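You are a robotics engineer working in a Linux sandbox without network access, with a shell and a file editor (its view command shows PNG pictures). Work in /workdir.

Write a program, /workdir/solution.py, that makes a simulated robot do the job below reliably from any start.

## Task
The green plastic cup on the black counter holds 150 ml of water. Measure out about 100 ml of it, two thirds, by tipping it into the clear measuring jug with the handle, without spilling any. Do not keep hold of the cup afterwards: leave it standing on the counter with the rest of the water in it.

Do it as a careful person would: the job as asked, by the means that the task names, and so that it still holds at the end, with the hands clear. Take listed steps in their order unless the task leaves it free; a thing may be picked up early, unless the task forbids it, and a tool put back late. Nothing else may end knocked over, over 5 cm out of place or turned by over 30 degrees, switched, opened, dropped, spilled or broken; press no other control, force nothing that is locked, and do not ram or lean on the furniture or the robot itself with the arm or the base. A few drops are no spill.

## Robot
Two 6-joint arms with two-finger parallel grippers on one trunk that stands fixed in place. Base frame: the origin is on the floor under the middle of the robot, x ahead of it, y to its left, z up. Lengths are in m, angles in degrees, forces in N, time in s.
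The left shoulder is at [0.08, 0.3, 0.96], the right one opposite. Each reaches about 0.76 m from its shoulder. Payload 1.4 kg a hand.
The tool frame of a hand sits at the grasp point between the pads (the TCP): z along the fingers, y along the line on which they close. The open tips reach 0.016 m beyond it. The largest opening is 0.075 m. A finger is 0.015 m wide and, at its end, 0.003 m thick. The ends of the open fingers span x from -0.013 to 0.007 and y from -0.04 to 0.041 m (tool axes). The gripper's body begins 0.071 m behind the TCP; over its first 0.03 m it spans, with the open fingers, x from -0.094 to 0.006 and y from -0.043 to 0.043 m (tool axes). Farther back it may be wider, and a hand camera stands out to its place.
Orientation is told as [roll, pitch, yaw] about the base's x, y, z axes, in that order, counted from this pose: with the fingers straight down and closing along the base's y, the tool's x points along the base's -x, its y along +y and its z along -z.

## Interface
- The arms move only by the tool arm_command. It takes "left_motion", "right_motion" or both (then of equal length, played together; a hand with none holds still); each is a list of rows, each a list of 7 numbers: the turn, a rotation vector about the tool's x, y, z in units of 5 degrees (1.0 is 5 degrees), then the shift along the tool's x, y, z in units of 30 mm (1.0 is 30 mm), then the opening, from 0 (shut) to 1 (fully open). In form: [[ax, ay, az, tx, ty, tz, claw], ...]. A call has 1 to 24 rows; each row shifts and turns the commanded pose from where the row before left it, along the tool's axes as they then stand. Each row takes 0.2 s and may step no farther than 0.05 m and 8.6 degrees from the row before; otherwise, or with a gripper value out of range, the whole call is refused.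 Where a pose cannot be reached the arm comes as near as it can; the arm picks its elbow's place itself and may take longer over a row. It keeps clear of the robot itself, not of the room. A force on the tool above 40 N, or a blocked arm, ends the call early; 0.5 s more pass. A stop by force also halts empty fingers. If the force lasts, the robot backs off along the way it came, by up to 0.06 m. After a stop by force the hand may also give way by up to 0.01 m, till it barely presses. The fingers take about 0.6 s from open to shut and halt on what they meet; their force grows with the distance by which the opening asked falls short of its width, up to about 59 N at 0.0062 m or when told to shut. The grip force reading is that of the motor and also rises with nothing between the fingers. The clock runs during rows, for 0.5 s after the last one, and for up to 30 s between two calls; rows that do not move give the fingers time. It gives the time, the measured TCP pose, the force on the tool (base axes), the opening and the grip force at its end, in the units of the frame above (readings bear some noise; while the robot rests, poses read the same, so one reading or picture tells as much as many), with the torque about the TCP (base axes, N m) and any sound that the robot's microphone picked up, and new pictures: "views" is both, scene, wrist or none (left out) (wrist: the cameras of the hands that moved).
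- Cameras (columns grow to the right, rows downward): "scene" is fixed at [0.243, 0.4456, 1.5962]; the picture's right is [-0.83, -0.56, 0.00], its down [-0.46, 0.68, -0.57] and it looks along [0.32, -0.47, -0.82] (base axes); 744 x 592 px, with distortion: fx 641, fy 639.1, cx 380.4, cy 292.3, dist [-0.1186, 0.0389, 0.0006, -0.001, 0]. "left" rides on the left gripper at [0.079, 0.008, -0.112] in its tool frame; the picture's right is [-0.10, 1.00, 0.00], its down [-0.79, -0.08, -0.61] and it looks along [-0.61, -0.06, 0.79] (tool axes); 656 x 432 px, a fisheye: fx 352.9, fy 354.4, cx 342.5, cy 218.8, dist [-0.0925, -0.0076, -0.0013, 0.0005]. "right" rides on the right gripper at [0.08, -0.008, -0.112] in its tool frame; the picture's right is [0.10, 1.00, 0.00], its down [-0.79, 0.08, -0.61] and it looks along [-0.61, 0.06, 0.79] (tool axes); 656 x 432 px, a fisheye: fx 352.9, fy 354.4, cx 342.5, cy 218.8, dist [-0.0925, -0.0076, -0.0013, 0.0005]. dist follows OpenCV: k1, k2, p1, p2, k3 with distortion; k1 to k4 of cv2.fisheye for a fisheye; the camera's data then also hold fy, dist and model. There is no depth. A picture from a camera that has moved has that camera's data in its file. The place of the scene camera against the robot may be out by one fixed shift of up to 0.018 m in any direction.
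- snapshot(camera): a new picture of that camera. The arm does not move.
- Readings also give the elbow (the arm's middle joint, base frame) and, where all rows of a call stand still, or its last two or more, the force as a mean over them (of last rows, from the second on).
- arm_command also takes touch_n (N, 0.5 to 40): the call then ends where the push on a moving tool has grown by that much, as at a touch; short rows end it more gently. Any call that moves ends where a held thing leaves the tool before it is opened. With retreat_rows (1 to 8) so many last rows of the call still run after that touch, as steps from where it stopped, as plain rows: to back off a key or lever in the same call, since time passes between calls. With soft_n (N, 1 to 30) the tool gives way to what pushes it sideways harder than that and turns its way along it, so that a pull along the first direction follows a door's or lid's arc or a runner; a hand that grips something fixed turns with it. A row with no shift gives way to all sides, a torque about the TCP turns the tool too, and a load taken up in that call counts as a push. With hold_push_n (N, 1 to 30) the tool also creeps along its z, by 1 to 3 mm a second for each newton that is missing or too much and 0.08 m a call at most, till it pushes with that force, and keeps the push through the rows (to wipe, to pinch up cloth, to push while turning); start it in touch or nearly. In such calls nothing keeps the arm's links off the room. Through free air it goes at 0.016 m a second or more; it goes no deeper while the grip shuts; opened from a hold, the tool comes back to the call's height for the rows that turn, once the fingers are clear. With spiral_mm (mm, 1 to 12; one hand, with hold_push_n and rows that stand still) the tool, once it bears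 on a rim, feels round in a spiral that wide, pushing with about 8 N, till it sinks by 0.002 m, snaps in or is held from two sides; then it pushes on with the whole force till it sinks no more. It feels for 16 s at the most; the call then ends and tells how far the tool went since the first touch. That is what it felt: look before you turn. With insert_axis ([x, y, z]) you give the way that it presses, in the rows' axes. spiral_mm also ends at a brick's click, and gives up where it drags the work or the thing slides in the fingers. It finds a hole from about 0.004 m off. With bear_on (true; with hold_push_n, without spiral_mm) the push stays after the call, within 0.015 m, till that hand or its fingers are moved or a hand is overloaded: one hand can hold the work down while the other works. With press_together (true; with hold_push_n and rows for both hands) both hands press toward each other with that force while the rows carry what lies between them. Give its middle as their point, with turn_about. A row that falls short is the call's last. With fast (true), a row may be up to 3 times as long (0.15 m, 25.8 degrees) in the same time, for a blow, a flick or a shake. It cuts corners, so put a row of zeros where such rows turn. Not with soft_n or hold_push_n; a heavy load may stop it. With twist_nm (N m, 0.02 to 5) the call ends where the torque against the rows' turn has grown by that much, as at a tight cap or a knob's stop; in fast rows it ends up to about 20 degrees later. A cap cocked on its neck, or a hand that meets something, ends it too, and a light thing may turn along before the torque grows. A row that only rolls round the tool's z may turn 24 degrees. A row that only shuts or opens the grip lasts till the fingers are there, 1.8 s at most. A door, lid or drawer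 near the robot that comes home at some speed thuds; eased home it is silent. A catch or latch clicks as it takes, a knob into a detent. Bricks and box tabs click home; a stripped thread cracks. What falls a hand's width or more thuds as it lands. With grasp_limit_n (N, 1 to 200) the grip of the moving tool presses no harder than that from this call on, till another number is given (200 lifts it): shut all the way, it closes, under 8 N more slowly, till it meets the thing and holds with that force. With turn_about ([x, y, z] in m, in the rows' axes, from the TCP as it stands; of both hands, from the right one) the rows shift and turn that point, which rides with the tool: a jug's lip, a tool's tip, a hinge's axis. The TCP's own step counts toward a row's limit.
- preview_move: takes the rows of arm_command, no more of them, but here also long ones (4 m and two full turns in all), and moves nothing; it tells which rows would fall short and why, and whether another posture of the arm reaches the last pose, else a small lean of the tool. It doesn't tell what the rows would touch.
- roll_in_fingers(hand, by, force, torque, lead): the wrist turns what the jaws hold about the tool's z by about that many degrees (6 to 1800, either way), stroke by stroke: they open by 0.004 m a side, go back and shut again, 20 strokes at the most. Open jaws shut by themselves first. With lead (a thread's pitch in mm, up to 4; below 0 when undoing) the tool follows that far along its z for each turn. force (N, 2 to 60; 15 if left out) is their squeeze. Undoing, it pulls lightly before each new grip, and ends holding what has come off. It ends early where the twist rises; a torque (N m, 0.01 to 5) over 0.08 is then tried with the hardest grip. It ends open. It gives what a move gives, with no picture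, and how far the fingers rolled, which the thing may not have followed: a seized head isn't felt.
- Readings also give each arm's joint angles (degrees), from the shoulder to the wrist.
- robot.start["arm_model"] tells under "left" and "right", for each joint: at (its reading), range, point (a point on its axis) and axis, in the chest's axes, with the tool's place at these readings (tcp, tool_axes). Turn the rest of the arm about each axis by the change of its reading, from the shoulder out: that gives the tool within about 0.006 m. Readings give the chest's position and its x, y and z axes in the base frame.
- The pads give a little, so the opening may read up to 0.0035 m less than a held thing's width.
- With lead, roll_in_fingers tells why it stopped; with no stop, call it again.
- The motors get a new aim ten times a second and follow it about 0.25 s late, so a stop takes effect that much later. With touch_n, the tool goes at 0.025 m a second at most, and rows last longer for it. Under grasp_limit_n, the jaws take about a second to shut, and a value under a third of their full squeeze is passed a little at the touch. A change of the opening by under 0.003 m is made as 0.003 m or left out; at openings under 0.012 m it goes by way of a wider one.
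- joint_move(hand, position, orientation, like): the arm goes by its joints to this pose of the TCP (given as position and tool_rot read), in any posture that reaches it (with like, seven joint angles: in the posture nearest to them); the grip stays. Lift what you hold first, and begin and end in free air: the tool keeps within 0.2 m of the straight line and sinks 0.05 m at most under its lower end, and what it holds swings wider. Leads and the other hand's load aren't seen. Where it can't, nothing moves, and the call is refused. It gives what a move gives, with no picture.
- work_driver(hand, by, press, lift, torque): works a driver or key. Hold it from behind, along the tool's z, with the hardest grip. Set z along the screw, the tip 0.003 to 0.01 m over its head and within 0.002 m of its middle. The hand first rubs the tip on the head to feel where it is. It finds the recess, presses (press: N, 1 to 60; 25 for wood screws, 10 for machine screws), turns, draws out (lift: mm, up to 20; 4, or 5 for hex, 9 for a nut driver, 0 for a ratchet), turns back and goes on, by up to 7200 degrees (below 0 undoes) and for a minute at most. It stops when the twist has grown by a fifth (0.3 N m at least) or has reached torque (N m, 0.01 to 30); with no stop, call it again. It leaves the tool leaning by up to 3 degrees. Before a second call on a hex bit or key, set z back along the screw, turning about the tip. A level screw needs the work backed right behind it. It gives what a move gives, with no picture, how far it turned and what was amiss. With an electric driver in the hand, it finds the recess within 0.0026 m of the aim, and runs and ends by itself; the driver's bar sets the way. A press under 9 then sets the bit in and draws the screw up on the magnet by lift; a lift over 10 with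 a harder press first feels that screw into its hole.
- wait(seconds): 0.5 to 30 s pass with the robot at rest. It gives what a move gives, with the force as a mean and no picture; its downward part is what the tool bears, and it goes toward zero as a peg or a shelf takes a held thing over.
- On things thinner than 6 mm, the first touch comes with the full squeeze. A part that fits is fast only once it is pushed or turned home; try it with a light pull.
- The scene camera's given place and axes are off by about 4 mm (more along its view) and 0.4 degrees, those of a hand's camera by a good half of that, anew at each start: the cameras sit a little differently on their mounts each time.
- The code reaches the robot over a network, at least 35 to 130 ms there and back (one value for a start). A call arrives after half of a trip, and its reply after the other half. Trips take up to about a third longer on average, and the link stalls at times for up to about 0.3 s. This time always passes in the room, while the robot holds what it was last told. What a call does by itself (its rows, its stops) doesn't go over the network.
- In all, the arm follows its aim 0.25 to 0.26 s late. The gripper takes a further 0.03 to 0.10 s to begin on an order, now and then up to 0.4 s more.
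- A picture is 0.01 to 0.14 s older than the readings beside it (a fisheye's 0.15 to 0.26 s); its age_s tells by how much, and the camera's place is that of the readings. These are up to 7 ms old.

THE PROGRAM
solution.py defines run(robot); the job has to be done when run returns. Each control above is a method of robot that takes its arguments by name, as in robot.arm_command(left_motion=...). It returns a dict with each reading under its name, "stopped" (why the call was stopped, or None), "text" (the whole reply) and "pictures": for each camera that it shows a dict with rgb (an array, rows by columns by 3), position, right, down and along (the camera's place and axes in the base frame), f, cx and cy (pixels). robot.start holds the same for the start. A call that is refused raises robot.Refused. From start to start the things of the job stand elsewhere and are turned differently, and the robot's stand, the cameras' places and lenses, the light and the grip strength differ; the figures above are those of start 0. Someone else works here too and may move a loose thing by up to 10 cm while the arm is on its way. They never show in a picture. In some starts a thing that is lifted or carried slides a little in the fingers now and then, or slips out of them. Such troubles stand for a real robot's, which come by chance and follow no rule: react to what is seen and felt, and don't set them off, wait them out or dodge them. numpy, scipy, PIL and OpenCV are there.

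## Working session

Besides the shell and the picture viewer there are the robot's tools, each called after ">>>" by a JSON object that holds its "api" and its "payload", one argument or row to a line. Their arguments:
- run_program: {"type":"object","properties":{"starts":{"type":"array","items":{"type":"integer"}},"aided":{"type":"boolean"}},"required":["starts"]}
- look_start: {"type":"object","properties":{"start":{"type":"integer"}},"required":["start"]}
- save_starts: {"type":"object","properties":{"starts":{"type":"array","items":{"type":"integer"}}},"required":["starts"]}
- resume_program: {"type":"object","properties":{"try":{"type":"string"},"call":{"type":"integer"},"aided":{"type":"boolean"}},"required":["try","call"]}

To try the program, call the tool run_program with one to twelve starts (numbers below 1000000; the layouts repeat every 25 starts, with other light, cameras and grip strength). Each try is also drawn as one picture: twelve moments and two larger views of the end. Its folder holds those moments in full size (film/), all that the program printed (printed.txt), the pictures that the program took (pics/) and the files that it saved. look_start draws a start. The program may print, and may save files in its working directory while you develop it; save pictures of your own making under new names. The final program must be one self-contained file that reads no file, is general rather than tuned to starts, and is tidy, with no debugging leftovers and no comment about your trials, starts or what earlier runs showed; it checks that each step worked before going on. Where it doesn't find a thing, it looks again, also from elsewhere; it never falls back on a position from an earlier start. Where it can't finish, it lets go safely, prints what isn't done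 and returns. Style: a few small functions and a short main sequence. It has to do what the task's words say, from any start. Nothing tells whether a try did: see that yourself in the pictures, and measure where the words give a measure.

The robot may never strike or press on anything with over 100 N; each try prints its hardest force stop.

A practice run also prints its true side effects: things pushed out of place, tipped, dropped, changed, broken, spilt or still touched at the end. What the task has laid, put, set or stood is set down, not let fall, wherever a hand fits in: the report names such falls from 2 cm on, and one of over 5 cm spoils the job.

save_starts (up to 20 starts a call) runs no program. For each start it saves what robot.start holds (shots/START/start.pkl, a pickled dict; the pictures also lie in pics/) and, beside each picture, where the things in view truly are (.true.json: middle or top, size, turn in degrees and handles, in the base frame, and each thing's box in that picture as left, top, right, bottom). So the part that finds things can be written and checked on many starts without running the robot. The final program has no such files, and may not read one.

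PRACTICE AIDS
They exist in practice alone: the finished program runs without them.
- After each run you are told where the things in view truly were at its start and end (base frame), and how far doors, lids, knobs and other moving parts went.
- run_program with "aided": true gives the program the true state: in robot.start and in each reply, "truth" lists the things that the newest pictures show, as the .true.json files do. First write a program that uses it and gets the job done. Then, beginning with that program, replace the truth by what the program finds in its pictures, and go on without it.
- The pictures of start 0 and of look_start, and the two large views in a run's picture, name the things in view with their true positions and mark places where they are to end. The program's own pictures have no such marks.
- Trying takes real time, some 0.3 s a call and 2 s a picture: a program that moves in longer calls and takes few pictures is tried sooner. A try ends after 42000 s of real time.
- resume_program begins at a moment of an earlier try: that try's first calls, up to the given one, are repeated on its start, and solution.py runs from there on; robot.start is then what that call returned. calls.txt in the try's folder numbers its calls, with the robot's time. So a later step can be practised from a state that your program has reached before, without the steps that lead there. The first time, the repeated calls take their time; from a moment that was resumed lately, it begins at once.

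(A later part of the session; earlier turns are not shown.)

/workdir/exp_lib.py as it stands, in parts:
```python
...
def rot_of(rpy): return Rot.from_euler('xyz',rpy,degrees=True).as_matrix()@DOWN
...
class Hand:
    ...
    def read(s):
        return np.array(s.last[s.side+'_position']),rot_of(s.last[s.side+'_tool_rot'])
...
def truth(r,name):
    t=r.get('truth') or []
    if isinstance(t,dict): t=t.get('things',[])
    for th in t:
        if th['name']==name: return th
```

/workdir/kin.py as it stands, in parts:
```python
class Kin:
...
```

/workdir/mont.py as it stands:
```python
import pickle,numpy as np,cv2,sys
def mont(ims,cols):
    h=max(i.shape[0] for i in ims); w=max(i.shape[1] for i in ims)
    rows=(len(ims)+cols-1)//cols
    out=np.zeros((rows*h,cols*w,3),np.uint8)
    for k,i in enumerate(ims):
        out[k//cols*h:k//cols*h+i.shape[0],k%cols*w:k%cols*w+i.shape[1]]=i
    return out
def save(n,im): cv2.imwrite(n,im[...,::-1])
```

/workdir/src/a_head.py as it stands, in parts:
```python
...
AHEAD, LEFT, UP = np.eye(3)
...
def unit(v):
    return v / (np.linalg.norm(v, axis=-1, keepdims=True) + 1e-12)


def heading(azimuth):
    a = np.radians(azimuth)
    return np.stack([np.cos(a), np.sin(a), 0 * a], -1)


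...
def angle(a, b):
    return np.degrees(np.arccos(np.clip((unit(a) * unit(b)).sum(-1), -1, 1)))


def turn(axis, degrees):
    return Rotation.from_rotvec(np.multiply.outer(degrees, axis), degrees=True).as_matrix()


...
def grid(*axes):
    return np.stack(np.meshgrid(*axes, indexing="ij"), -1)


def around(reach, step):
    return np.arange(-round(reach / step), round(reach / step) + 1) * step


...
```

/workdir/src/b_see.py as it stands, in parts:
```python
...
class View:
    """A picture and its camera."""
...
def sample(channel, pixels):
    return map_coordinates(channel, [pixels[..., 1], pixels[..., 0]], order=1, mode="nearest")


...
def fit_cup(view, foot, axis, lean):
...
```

View /workdir/v/a.png

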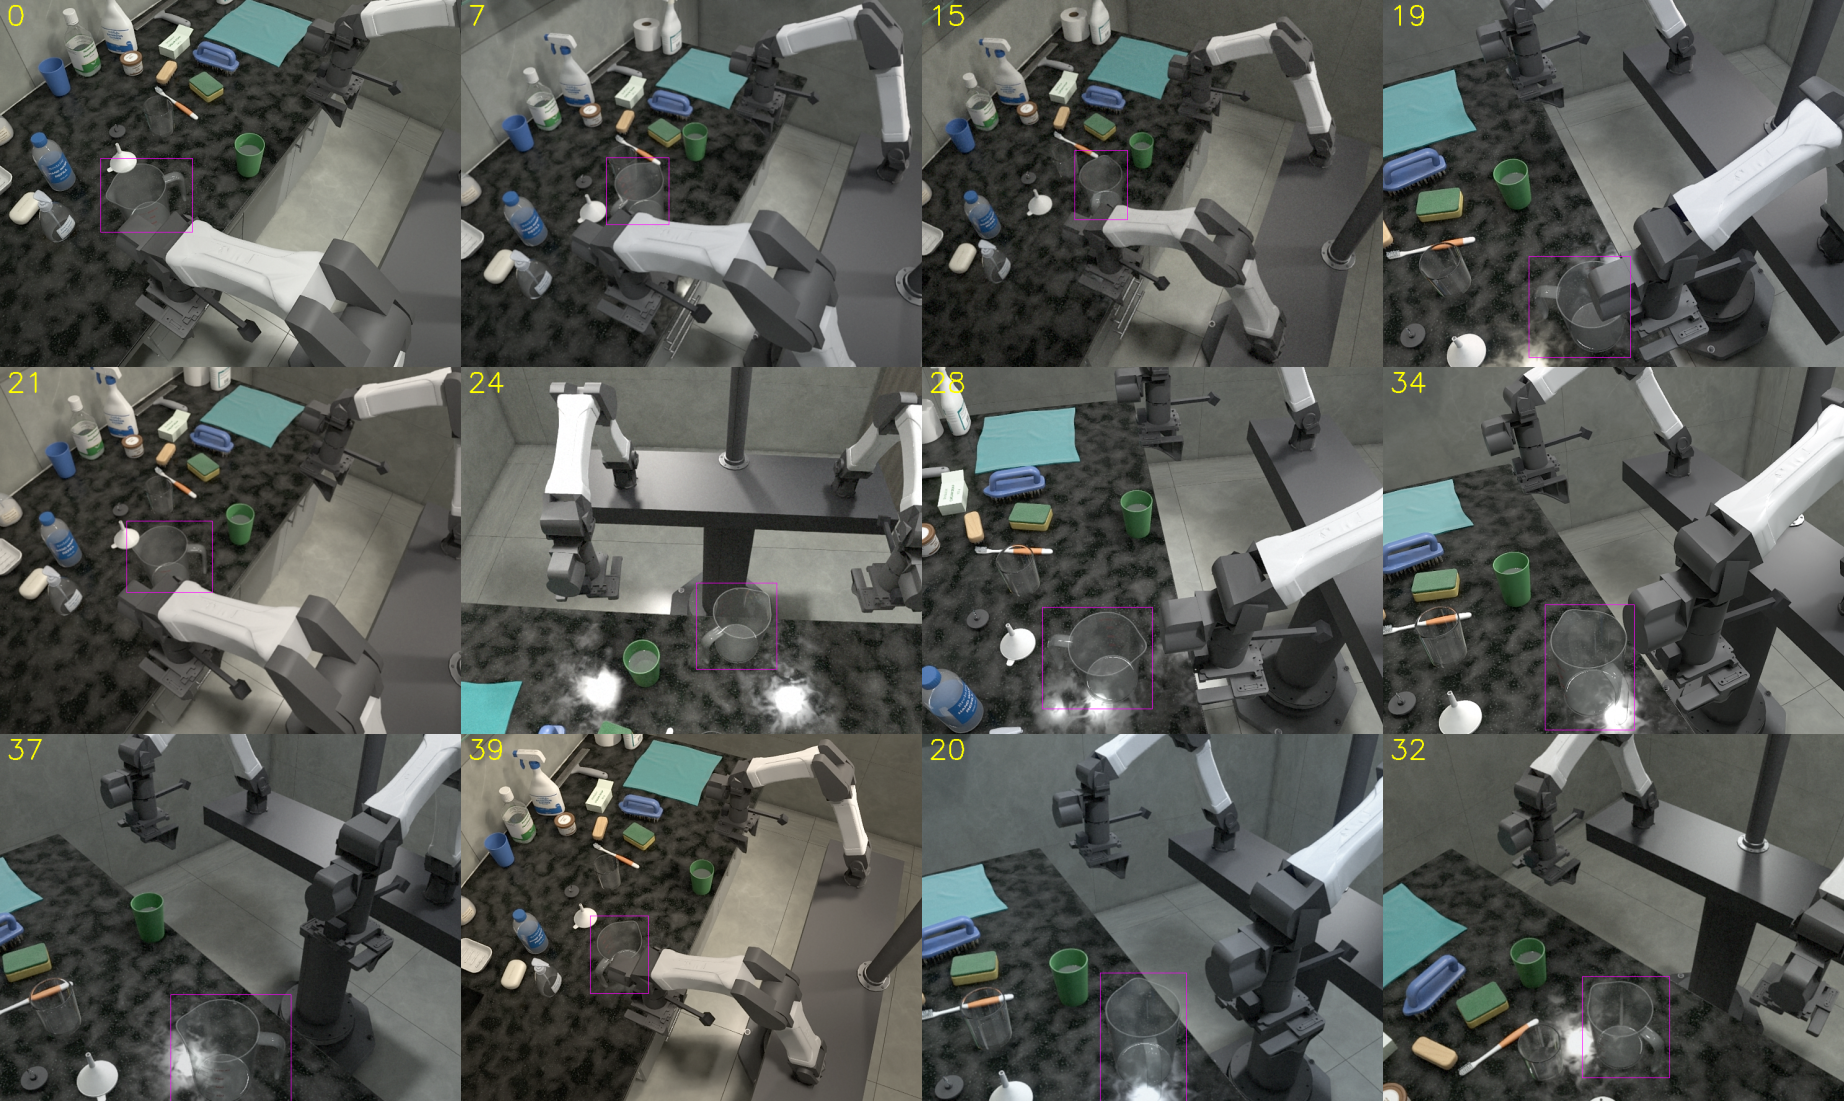

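```bash
cd /workdir && cat > t10.py <<'E'
import pickle,json
exec(open('src/a_head.py').read()+open('kin.py').read())
s=pickle.load(open('shots/0/start.pkl','rb'))
for side in ('left','right'):
    k=Kin(s,side); print(k.__dict__)
print(s['arm_model']['right'])
for i in range(40):
    s=pickle.load(open(f'shots/{i}/start.pkl','rb'))
    T={}
    for c in ('scene','left','right'):
        for t in json.load(open(f'shots/{i}/pics/000_{c}.true.json'))['things']: T.setdefault(t['name'],t)
    c=np.array(T['plastic cup']['centre'])-0.05*UP; j=T['measuring jug']; jf=np.array(j['centre'])-0.0135*heading(j['yaw']); jf[2]=0.744
    r=lambda p,y:np.hypot(p[0]-.06,p[1]-y)
    print(i,c[:2],jf[:2].round(3),j['yaw'],'R %.3f %.3f  L %.3f %.3f'%(r(c,-.3),r(jf,-.3),r(c,.3),r(jf,.3)),'d %.3f'%np.linalg.norm(c-jf),np.round(s['pictures']['scene']['position'],2),s['chest position'])
E
python3 t10.py; sed -n 1,200p t3.py
```

```text
{'sign': -1, 'base': array([0.06  , 0.2999, 0.96  ]), 'out': np.float64(0.020000000000000004), 'upper': np.float64(0.26399092787442524), 'fore': np.float64(0.25228684071905133), 'crook': np.float64(13.764738346548697), 'link': np.float64(0.0740701768194108), 'wrist': array([-4.40659247e-02, -5.46477366e-05, -1.66233119e-01]), 'range': array([[-148.,  173.],
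       [ -88.,  118.],
       [   2.,  175.],
       [ -88.,   88.],
       [   2.,  178.],
       [-118.,  118.]])}
{'sign': 1, 'base': array([ 0.06  , -0.3001,  0.96  ]), 'out': np.float64(0.020000249998437525), 'upper': np.float64(0.2640375920205303), 'fore': np.float64(0.25227013299239365), 'crook': np.float64(13.73577897935317), 'link': np.float64(0.07391564181029717), 'wrist': array([-4.39616432e-02, -4.19639550e-05, -1.66369391e-01]), 'range': array([[-148.,  173.],
       [ -88.,  118.],
       [   2.,  175.],
       [ -88.,   88.],
       [   2.,  178.],
       [-118.,  118.]])}
{'at': [0.26, 26.79, 0.0, 93.27, 59.91, 90.31, -0.31], 'range': [[-148.0, 173.0], [-88.0, 118.0], [0.0, 0.0], [2.0, 175.0], [-88.0, 88.0], [2.0, 178.0], [-118.0, 118.0]], 'point': [[0.06, -0.3, -0.0409], [0.08, -0.2999, 0.0], [0.08, -0.2999, 0.0], [0.199, -0.2993, 0.2357], [0.4411, -0.2983, 0.1648], [0.4806, -0.2981, 0.0909], [0.4411, -0.2985, 0.0555]], 'axis': [[0.0, 0.0, 1.0], [-0.0045, 1.0, 0.0], [0.0, 0.0, 0.0], [-0.0045, 1.0, 0.0], [-0.0045, 1.0, 0.0], [-1.0, -0.0045, -0.0004], [0.0005, -0.0054, -1.0]], 'slides': [False, False, False, False, False, False, False], 'tcp': [0.3972, -0.2996, -0.0755], 'tool_axes': [[-1.0, -0.0099, -0.0004], [-0.0099, 0.9999, -0.0054], [0.0005, -0.0054, -1.0]]}
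0 [ 0.558 -0.107] [0.673 0.156] -122.0 R 0.534 0.764  L 0.643 0.630 d 0.288 [0.24 0.45 1.6 ] [-0.0, -0.0001, 0.96]
1 [ 0.683 -0.119] [0.571 0.184] 95.0 R 0.649 0.704  L 0.751 0.524 d 0.323 [ 0.2  -0.45  1.58] [-0.0, 0.0, 0.9598]
2 [ 0.61  -0.227] [ 0.595 -0.023] 71.0 R 0.555 0.602  L 0.762 0.624 d 0.205 [ 0.88 -0.59  1.38] [0.0001, 0.0002, 0.9599]
3 [ 0.516 -0.165] [0.616 0.215] -16.0 R 0.476 0.758  L 0.651 0.563 d 0.393 [ 0.93 -0.44  1.49] [0.0001, -0.0001, 0.96]
4 [ 0.625 -0.272] [0.59  0.114] 173.0 R 0.566 0.673  L 0.804 0.562 d 0.388 [ 0.22 -0.48  1.61] [-0.0002, 0.0001, 0.9599]
5 [ 0.624 -0.249] [0.538 0.057] 77.0 R 0.566 0.596  L 0.787 0.536 d 0.318 [0.76 0.6  1.51] [-0.0001, -0.0, 0.9601]
6 [ 0.639 -0.203] [0.629 0.002] 74.0 R 0.587 0.644  L 0.767 0.643 d 0.205 [0.16 0.67 1.86] [0.0, -0.0001, 0.9601]
7 [ 0.602 -0.214] [0.615 0.053] 84.0 R 0.549 0.657  L 0.747 0.607 d 0.267 [0.22 0.47 1.57] [-0.0002, 0.0002, 0.9602]
8 [ 0.577 -0.142] [0.571 0.153] -150.0 R 0.541 0.682  L 0.680 0.531 d 0.295 [ 0.62 -0.46  1.63] [0.0002, 0.0, 0.96]
9 [ 0.573 -0.135] [0.524 0.162] 96.0 R 0.539 0.655  L 0.673 0.485 d 0.301 [ 0.66 -0.5   1.55] [-0.0001, -0.0001, 0.96]
10 [ 0.513 -0.142] [0.526 0.158] 8.0 R 0.480 0.653  L 0.633 0.487 d 0.300 [ 0.57 -0.51  1.57] [-0.0001, 0.0001, 0.9599]
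11 [ 0.603 -0.226] [0.559 0.054] 19.0 R 0.548 0.612  L 0.756 0.557 d 0.283 [1.11 0.76 1.6 ] [-0.0002, 0.0, 0.96]
12 [ 0.557 -0.145] [0.68 0.26] 130.0 R 0.521 0.835  L 0.667 0.621 d 0.423 [ 0.76 -0.48  1.61] [-0.0001, -0.0, 0.96]
13 [ 0.582 -0.137] [0.585 0.171] 152.0 R 0.547 0.705  L 0.681 0.541 d 0.308 [ 0.82 -0.45  1.56] [0.0002, 0.0002, 0.96]
14 [ 0.505 -0.175] [0.611 0.162] 80.0 R 0.462 0.719  L 0.651 0.568 d 0.353 [0.84 0.55 1.41] [0.0001, -0.0002, 0.96]
15 [ 0.585 -0.167] [0.616 0.03 ] 108.0 R 0.542 0.647  L 0.703 0.618 d 0.200 [0.17 0.67 1.86] [0.0002, 0.0001, 0.9599]
16 [ 0.548 -0.197] [0.475 0.147] 3.0 R 0.499 0.610  L 0.697 0.442 d 0.352 [0.89 0.33 1.53] [0.0001, 0.0001, 0.9597]
17 [ 0.509 -0.094] [0.636 0.133] 99.0 R 0.494 0.720  L 0.597 0.600 d 0.260 [ 0.91 -0.53  1.38] [0.0001, 0.0001, 0.9601]
18 [ 0.645 -0.171] [ 0.619 -0.02 ] 74.0 R 0.599 0.625  L 0.751 0.644 d 0.153 [1.08 0.4  1.42] [-0.0001, -0.0, 0.96]
19 [ 0.559 -0.142] [0.509 0.211] -30.0 R 0.523 0.680  L 0.667 0.458 d 0.356 [0.59 0.52 1.56] [-0.0, -0.0, 0.96]
20 [ 0.615 -0.064] [0.57  0.158] 71.0 R 0.603 0.685  L 0.664 0.529 d 0.227 [0.79 0.59 1.41] [0.0002, -0.0001, 0.96]
21 [ 0.58  -0.117] [0.66  0.098] -147.0 R 0.551 0.720  L 0.667 0.633 d 0.230 [0.23 0.45 1.59] [0.0001, -0.0, 0.96]
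22 [ 0.66  -0.071] [0.553 0.235] -133.0 R 0.642 0.728  L 0.705 0.497 d 0.324 [ 0.2  -0.6   1.93] [0.0002, -0.0, 0.96]
23 [ 0.573 -0.014] [0.642 0.269] 72.0 R 0.587 0.814  L 0.601 0.583 d 0.291 [ 0.23 -0.41  1.63] [0.0002, 0.0, 0.9602]
24 [ 0.563 -0.189] [0.476 0.011] -49.0 R 0.515 0.520  L 0.702 0.507 d 0.218 [ 0.9  -0.06  1.63] [0.0002, 0.0001, 0.9601]
25 [ 0.558 -0.107] [0.673 0.156] -122.0 R 0.534 0.764  L 0.643 0.630 d 0.288 [0.68 0.68 1.39] [0.0002, 0.0002, 0.9601]
26 [ 0.683 -0.119] [0.571 0.184] 95.0 R 0.649 0.704  L 0.751 0.524 d 0.323 [ 0.98 -0.51  1.41] [-0.0001, 0.0001, 0.96]
27 [ 0.61  -0.227] [ 0.595 -0.023] 71.0 R 0.555 0.602  L 0.762 0.624 d 0.205 [1.09 0.17 1.52] [-0.0001, 0.0002, 0.9599]
28 [ 0.516 -0.165] [0.616 0.215] -16.0 R 0.476 0.758  L 0.651 0.563 d 0.393 [0.58 0.58 1.53] [-0.0001, -0.0001, 0.9601]
29 [ 0.625 -0.272] [0.59  0.114] 173.0 R 0.566 0.673  L 0.804 0.562 d 0.388 [ 0.22 -0.54  1.56] [-0.0001, 0.0001, 0.96]
30 [ 0.624 -0.249] [0.538 0.057] 77.0 R 0.566 0.596  L 0.787 0.536 d 0.318 [0.96 0.47 1.49] [-0.0, -0.0001, 0.9601]
31 [ 0.639 -0.203] [0.629 0.002] 74.0 R 0.587 0.644  L 0.767 0.643 d 0.205 [ 1.01 -0.76  1.73] [-0.0, 0.0002, 0.9601]
32 [ 0.602 -0.214] [0.615 0.053] 84.0 R 0.549 0.657  L 0.747 0.607 d 0.267 [0.97 0.32 1.57] [-0.0002, -0.0, 0.96]
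33 [ 0.577 -0.142] [0.571 0.153] -150.0 R 0.541 0.682  L 0.680 0.531 d 0.295 [ 0.79 -0.57  1.44] [0.0, -0.0, 0.9598]
34 [ 0.573 -0.135] [0.524 0.162] 96.0 R 0.539 0.655  L 0.673 0.485 d 0.301 [0.7  0.59 1.42] [0.0001, -0.0001, 0.9599]
35 [ 0.513 -0.142] [0.526 0.158] 8.0 R 0.480 0.653  L 0.633 0.487 d 0.300 [0.92 0.47 1.39] [-0.0001, -0.0, 0.9601]
36 [ 0.603 -0.226] [0.559 0.054] 19.0 R 0.548 0.612  L 0.756 0.557 d 0.283 [0.28 0.43 1.65] [-0.0, -0.0, 0.9601]
37 [ 0.557 -0.145] [0.68 0.26] 130.0 R 0.521 0.835  L 0.667 0.621 d 0.423 [0.95 0.59 1.46] [-0.0, -0.0001, 0.9599]
38 [ 0.582 -0.137] [0.585 0.171] 152.0 R 0.547 0.705  L 0.681 0.541 d 0.308 [0.75 0.56 1.49] [0.0, 0.0002, 0.96]
39 [ 0.505 -0.175] [0.611 0.162] 80.0 R 0.462 0.719  L 0.651 0.568 d 0.353 [0.22 0.61 1.92] [0.0, 0.0, 0.9599]
from vis import *; from exp_lib import *
exec(open('kin.py').read())
st=pickle.load(open('shots/2/start.pkl','rb'))
k=Kin(st,'right')
def hd(a): return np.array([np.cos(np.radians(a)),np.sin(np.radians(a)),0])
def margin(p,R):
    q,m=k.joints(p,R); return min((q-k.range[:,0]).min()-8,(k.range[:,1]-q).min()-8,m*1000),q
for pitch in (20,25,30,40):
  for r in (0.45,0.6,0.66,0.7,0.73):
    best=[]
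    for beta in (-105,-90,-75,-60):
      b=(-99,)
      for psi in range(0,180,10):
        L=hd(psi); R0=facing(psi+beta,pitch); ms=[]
        for th,dz,back in ((0,0.115,0.02),(45,0.04,0.025),(78,0.025,0.025)):
            if th==0: dz,back=0.04,0.09
            T=turn(np.cross(UP,L),th); lip=k.base*[1,1,0]+[r,0,0.889+dz]-back*L
            p=lip-T@(0.05*UP+0.037*L); m,q=margin(p,T@R0); ms.append(m)
        b=max(b,(round(min(ms),1),beta,psi,tuple(q.round().astype(int).tolist())))
      best.append(b)
    print(pitch,r,*[f'{b[1]}:{b[0]}@{b[2]}' for b in best],best[1][3])
  print('grasp',[(r,round(margin(k.base*[1,1,0]+[r,0,0.794],facing(0,pitch))[0])) for r in (0.4,0.45,0.5,0.6,0.66,0.68,0.7,0.72)])
```

View /workdir/runs/005_start27/film.png

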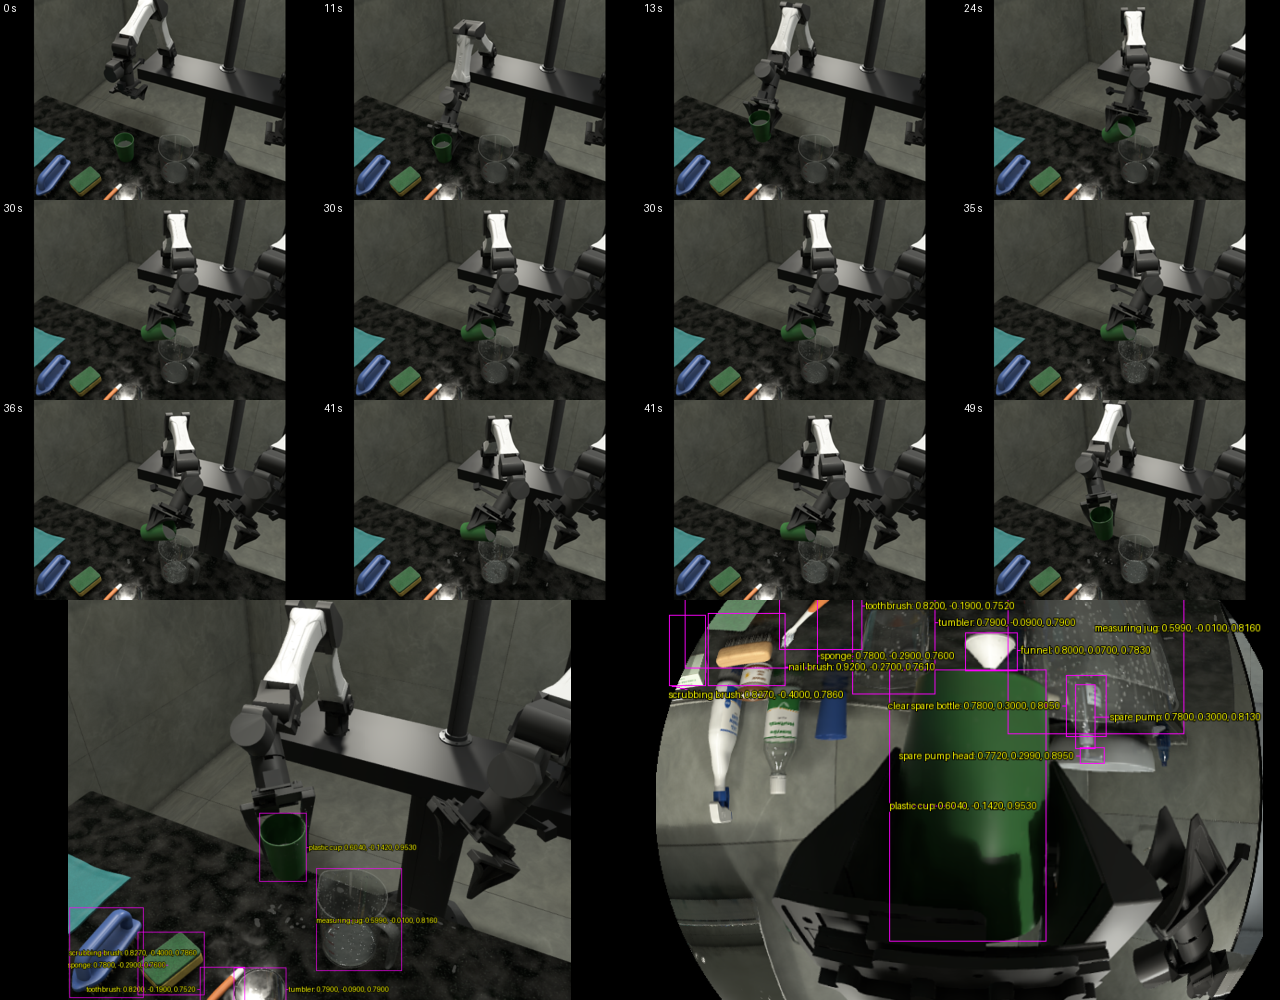

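```bash
cd /workdir && cat > t11.py <<'E'
from mont import *
d=dict(pickle.load(open('runs/004_start2/log.pkl','rb'))); e=dict(pickle.load(open('runs/005_start27/log.pkl','rb')))
print(list(d),list(e))
g=lambda r,c='left':(255*(r['pictures'][c]['rgb']/255)**0.7).astype(np.uint8)
ims=[g(d[k]) for k in ('L45','L70','Lend')]+[g(e[k]) for k in ('left46_e','left70_e','Lend')]
for D,k in ((d,'L45'),(e,'left46_e')): print(D[k]['pictures']['left']['position'],D[k]['pictures']['left']['along'])
save('v/a.png',mont(ims,3))
E
python3 t11.py
```

```text
['pre', 'in', 'in0.06', 'in0.0', 'grip', 'lift', 'obs', 'p0', 'tilt', 'th30', 'L30', 'th45', 'L45', 'th52', 'L52', 'th58', 'L58', 'th62', 'L62', 'th66', 'L66', 'th70', 'L70', 'th74', 'L74', 'back', 'Lend'] ['pre', 'in', 'in0.06', 'in0.0', 'grip', 'lift', 'obs', 'p0', 'tilt', 'left46_0', 'scene46_0', 'left46_e', 'left56_0', 'scene56_0', 'left56_1', 'scene56_1', 'left56_2', 'scene56_2', 'left56_e', 'left62_0', 'scene62_0', 'left62_1', 'scene62_1', 'left62_2', 'scene62_2', 'left62_e', 'left70_0', 'scene70_0', 'left70_1', 'scene70_1', 'left70_2', 'scene70_2', 'left70_e', 'back', 'Lend']
[0.4099 0.2032 1.0902] [ 0.5943 -0.6679 -0.4481]
[0.4744 0.2341 1.0263] [ 0.6222 -0.7556 -0.2045]
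```

View /workdir/v/a.png

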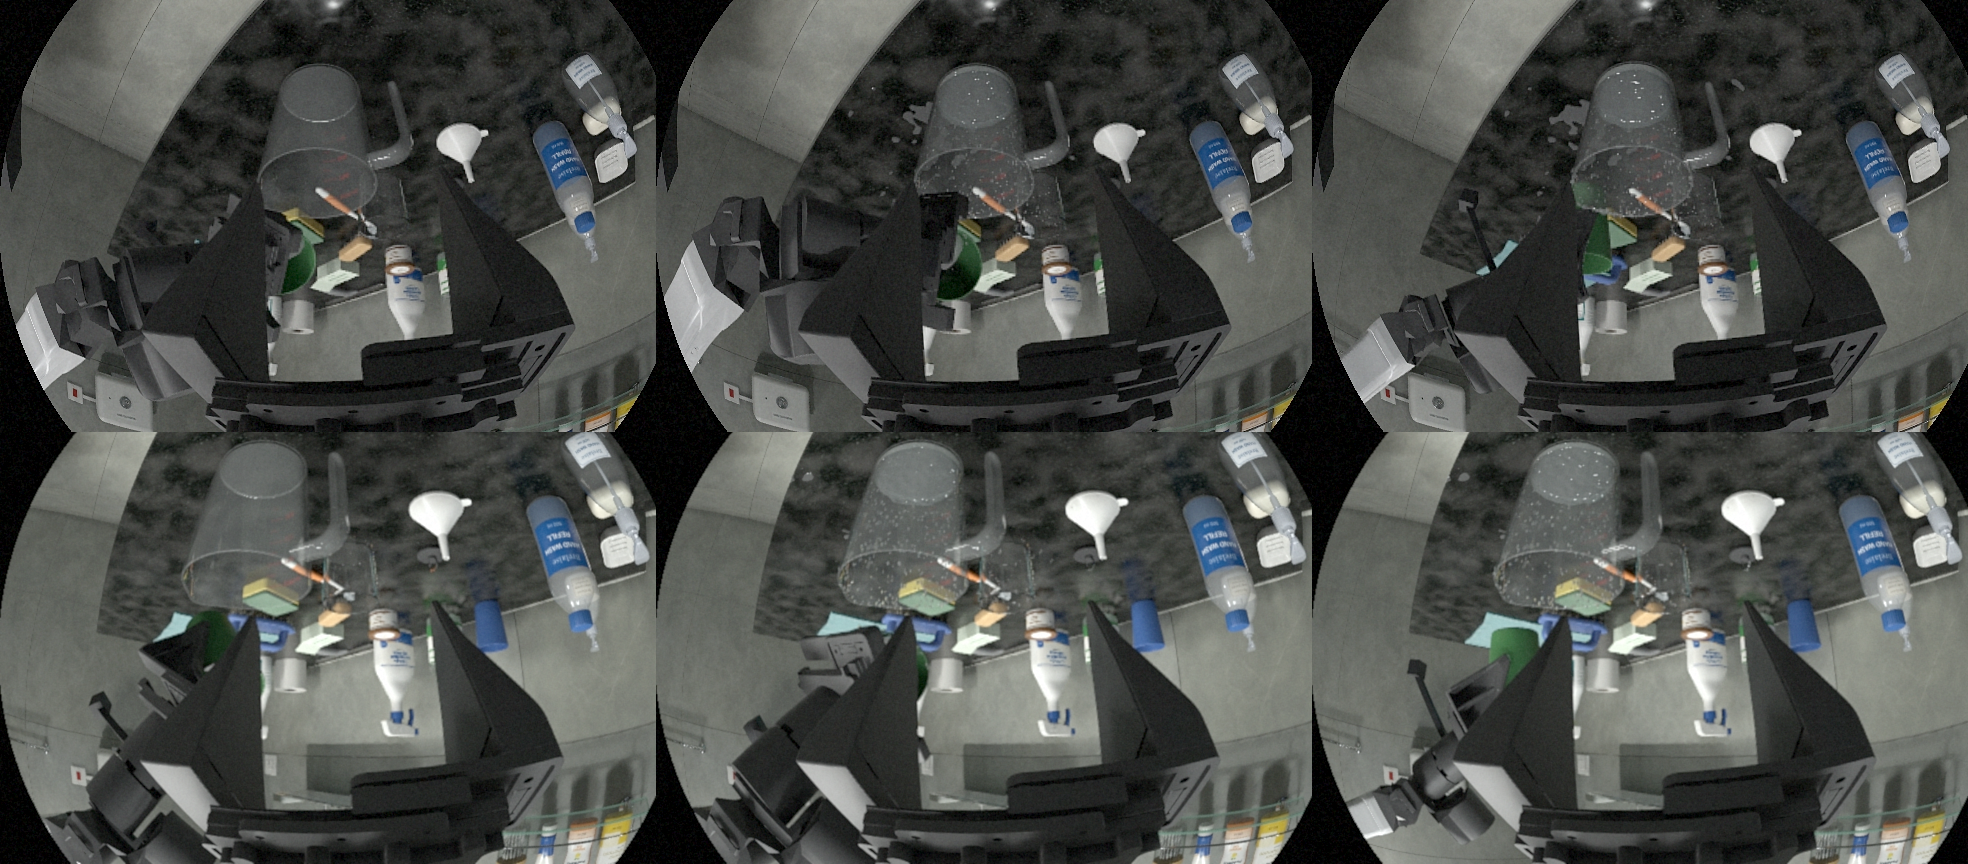

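```bash
cd /workdir && cat > t11.py <<'E'
from mont import *
d=dict(pickle.load(open('runs/004_start2/log.pkl','rb'))); e=dict(pickle.load(open('runs/005_start27/log.pkl','rb')))
g=lambda r,c='right':(255*(r['pictures'][c]['rgb']/255)**0.7).astype(np.uint8)
ims=[g(d[k]) for k in ('p0','th30','th45','th58','th70')]+[g(e[k]) for k in ('grip','lift','p0','back')]
save('v/a.png',mont(ims,3))
E
python3 t11.py
```

```text
(no output)
```

View /workdir/v/a.png

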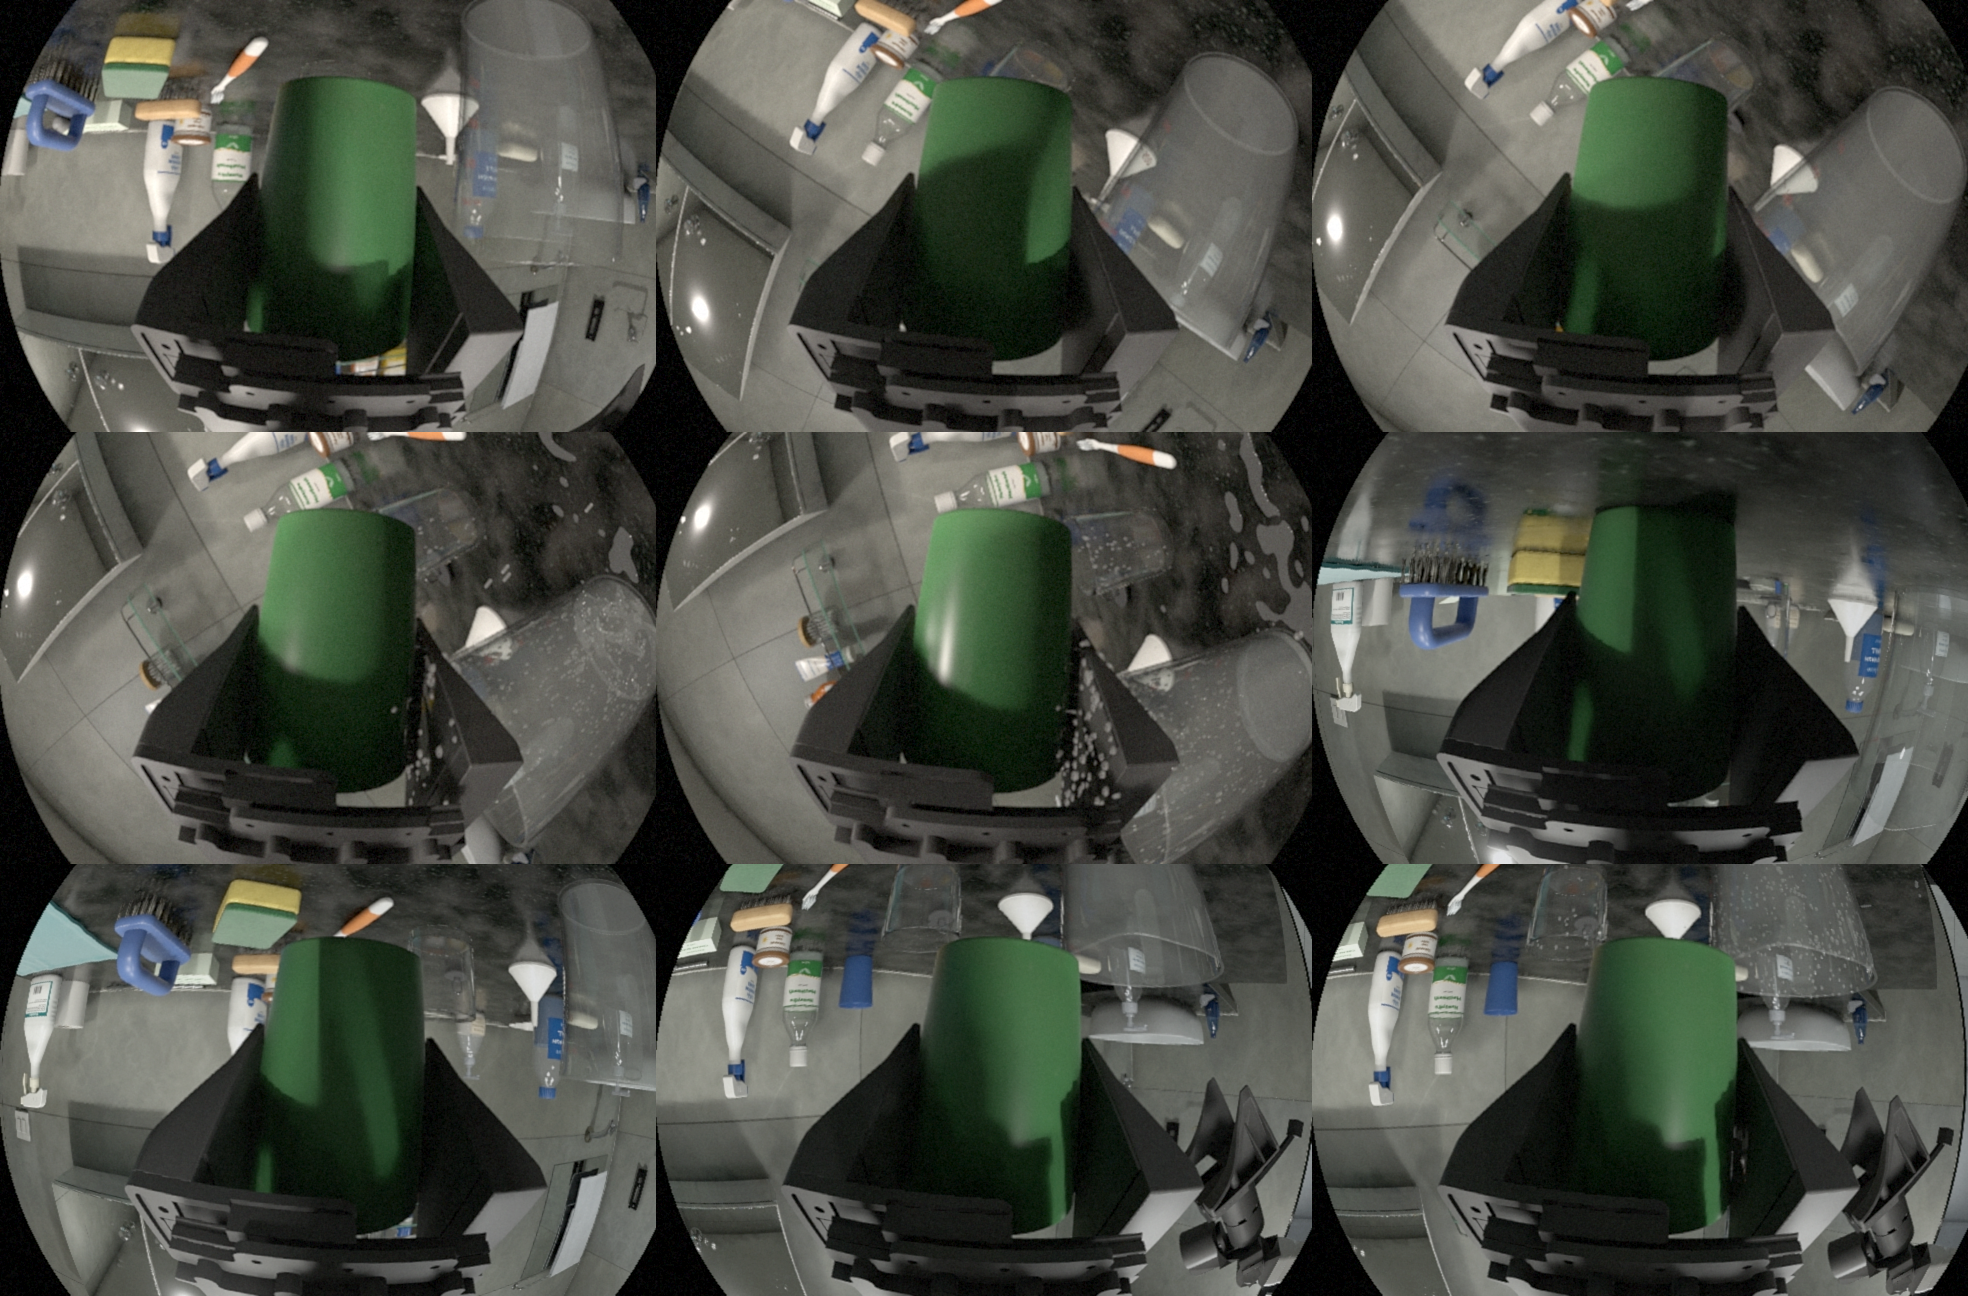

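```bash
cd /workdir && cat > t12.py <<'E'
import time
from mont import *
exec(open('src/a_head.py').read()+open('src/b_see.py').read())
from exp_lib import truth,rot_of
def rays(view,pixels):
    flat=(pixels-view.centre)/view.focal; t=np.linspace(0,1.3,200)
    t=np.interp(np.linalg.norm(flat,axis=-1,keepdims=True),t*np.polyval([*view.dist[::-1],1],t*t),t)
    return np.concatenate([np.sin(t)*unit(flat),np.cos(t)],-1)@view.axes
def clear(view,pixels):
    u,v=np.moveaxis((pixels-view.centre)/view.focal,-1,0); h,w=view.grey.shape
    return (pixels>5).all(-1)&(pixels<[w-6,h-6]).all(-1)&(np.hypot(u,v)<0.9)&(v<-0.15+1.2*np.maximum(abs(u)-0.29,0))
def plumb(view,dbg=False):
    gy,gx=(gaussian_filter(view.grey,1,order=o) for o in ((1,0),(0,1)))
    g=gx+1j*gy
    tensor=gaussian_filter(g*g,3); power=gaussian_filter(abs(g)**2,3)
    coh=abs(tensor)/(power+1e-3)
    pix=np.argwhere((coh>0.7)&(abs(g)**2>power))[:,::-1].astype(float)
    pix=pix[clear(view,pix)&(sample(maximum_filter(view.tint,13),pix)<0.3)]
    ij=pix[:,1].astype(int),pix[:,0].astype(int)
    a=np.angle(tensor[ij])/2; w=coh[ij]**4
    sight=rays(view,pix); n=unit(np.cross(sight,rays(view,pix+np.c_[-np.sin(a),np.cos(a)])))
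    def skew(x):
        R=turn(unit(np.r_[x[:2],0]),np.hypot(*x[:2]))@turn(UP,x[2])
        return np.degrees(abs(n@R)/np.sqrt(1.001-(sight@R)**2)),R
    cost=lambda x,s:-(w*np.exp(-0.5*(skew(x)[0].min(1)/s)**2)).sum()
    from scipy.optimize import minimize
    x=min(grid(around(6,3),around(6,3),around(30,3)).reshape(-1,3),key=lambda x:cost(x,2.5))
    for s in (2.5,1.2):
        x=minimize(cost,x,args=(s,),method='Nelder-Mead',options=dict(initial_simplex=x+np.r_[np.zeros((1,3)),np.eye(3)],xatol=.02,fatol=.05)).x
    e,R=skew(x)
    if dbg is not False:
        col=np.array([(255,0,0),(255,255,0),(0,255,255)])[e.argmin(1)]; col[e.min(1)>2]=(120,0,160); dbg[ij]=col
    return R[:,2],x,[(int(((e.argmin(1)==k)&(e.min(1)<2)).sum())) for k in range(3)],len(pix)
if __name__=='__main__':
  d=dict(pickle.load(open('runs/004_start2/log.pkl','rb'))); e=dict(pickle.load(open('runs/005_start27/log.pkl','rb')))
  ims=[]
  for D,keys in ((d,['pre','in0.06','in0.0','grip','lift','p0','th30','th45','th52','th58','th62','th66','th70','th74','back']),(e,['pre','in0.06','in0.0','grip','lift','p0','back'])):
    for k in keys:
        r=D[k]; v=View(r['pictures']['right']); im=(255*(r['pictures']['right']['rgb']/255)**0.7).astype(np.uint8)
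        t=time.time(); up,x,cnt,n=plumb(v,im); T=truth(r,'plastic cup'); R=rot_of(r['right_tool_rot'])
        if k in('pre','in0.06'): print('   cup axis',np.degrees(fit_cup(v,np.array(T['centre'])-.05*UP+[0,0,-0.01],UP,4).axis[:2]).round(2))
        if k=='grip': ut=R.T@up
        print(k,np.degrees(up[:2]).round(2),x[2].round(1),cnt,n,'%.2f'%(time.time()-t),'tilt est',k not in('pre','in0.06','in0.0') and angle(R@ut,up).round(1),'true',T['tilt'],round(T['foot_top_z'][1]-T['foot_top_z'][0],3))
        if k in('pre','grip','p0','th45','th70'): ims.append(im)
  save('v/a.png',mont(ims,3))
E
python3 t12.py
```

```text
   cup axis [1.43 1.05]
pre [1.84 1.05] -0.1 [831, 1405, 1251] 13533 0.67 tilt est False true 0 0.1
   cup axis [0.21 0.35]
in0.06 [1.1  1.41] -2.8 [763, 994, 855] 12597 0.64 tilt est False true 0 0.1
in0.0 [ 1.62 -0.13] 0.3 [749, 1106, 929] 11973 0.54 tilt est False true 0 0.1
grip [2.72 0.85] 3.1 [669, 1112, 993] 11441 0.52 tilt est 0.0 true 0 0.1
lift [0.01 2.15] 4.8 [574, 1562, 1261] 14308 0.63 tilt est 7.2 true 5 0.108
p0 [-1.14  0.55] 10.6 [761, 1445, 1063] 14804 0.68 tilt est 8.4 true 5 0.108
th30 [-3.69  0.26] -6.3 [428, 1771, 1136] 14186 0.65 tilt est 29.6 true 29 0.137
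th45 [-5.22 -0.36] -6.9 [573, 1867, 1251] 13699 0.56 tilt est 43.8 true 43 0.143
th52 [-5.56  1.45] 0.0 [295, 1852, 1388] 12335 0.54 tilt est 48.7 true 50 0.143
th58 [4.86 0.09] -2.8 [119, 1754, 1443] 11812 0.51 tilt est 58.2 true 57 0.141
th62 [-2.31  1.  ] -0.8 [255, 2100, 1556] 13626 0.60 tilt est 59.5 true 61 0.139
th66 [ 5.56 -0.18] -2.4 [228, 1954, 1319] 12124 0.54 tilt est 66.4 true 65 0.136
th70 [3.14 0.1 ] -2.8 [224, 1801, 1388] 13371 0.58 tilt est 69.4 true 69 0.133
th74 [ 3.82 -0.44] -3.0 [292, 1622, 1494] 12695 0.55 tilt est 74.0 true 73 0.128
back [1.17 0.63] -0.4 [502, 1617, 777] 12830 0.57 tilt est 4.1 true 3 0.105
   cup axis [0.96 1.07]
pre [1.6  0.98] -2.3 [968, 1346, 1300] 15515 0.73 tilt est False true 0 0.1
   cup axis [1.05 0.67]
in0.06 [ 2.09 -0.09] -3.0 [956, 1332, 980] 14332 0.69 tilt est False true 0 0.1
in0.0 [ 4.25 -0.76] -0.4 [865, 1196, 1039] 14035 0.60 tilt est False true 0 0.1
grip [ 3.23 -0.05] -0.4 [870, 1288, 1058] 13811 0.57 tilt est 0.0 true 0 0.1
lift [0.59 1.96] 2.5 [574, 1649, 1374] 15760 0.67 tilt est 7.3 true 4 0.107
p0 [1.4  2.86] 5.3 [724, 1943, 810] 17123 0.70 tilt est 8.5 true 6 0.109
back [0.54 3.39] 11.4 [500, 1655, 962] 14908 0.64 tilt est 9.6 true 6 0.109
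```

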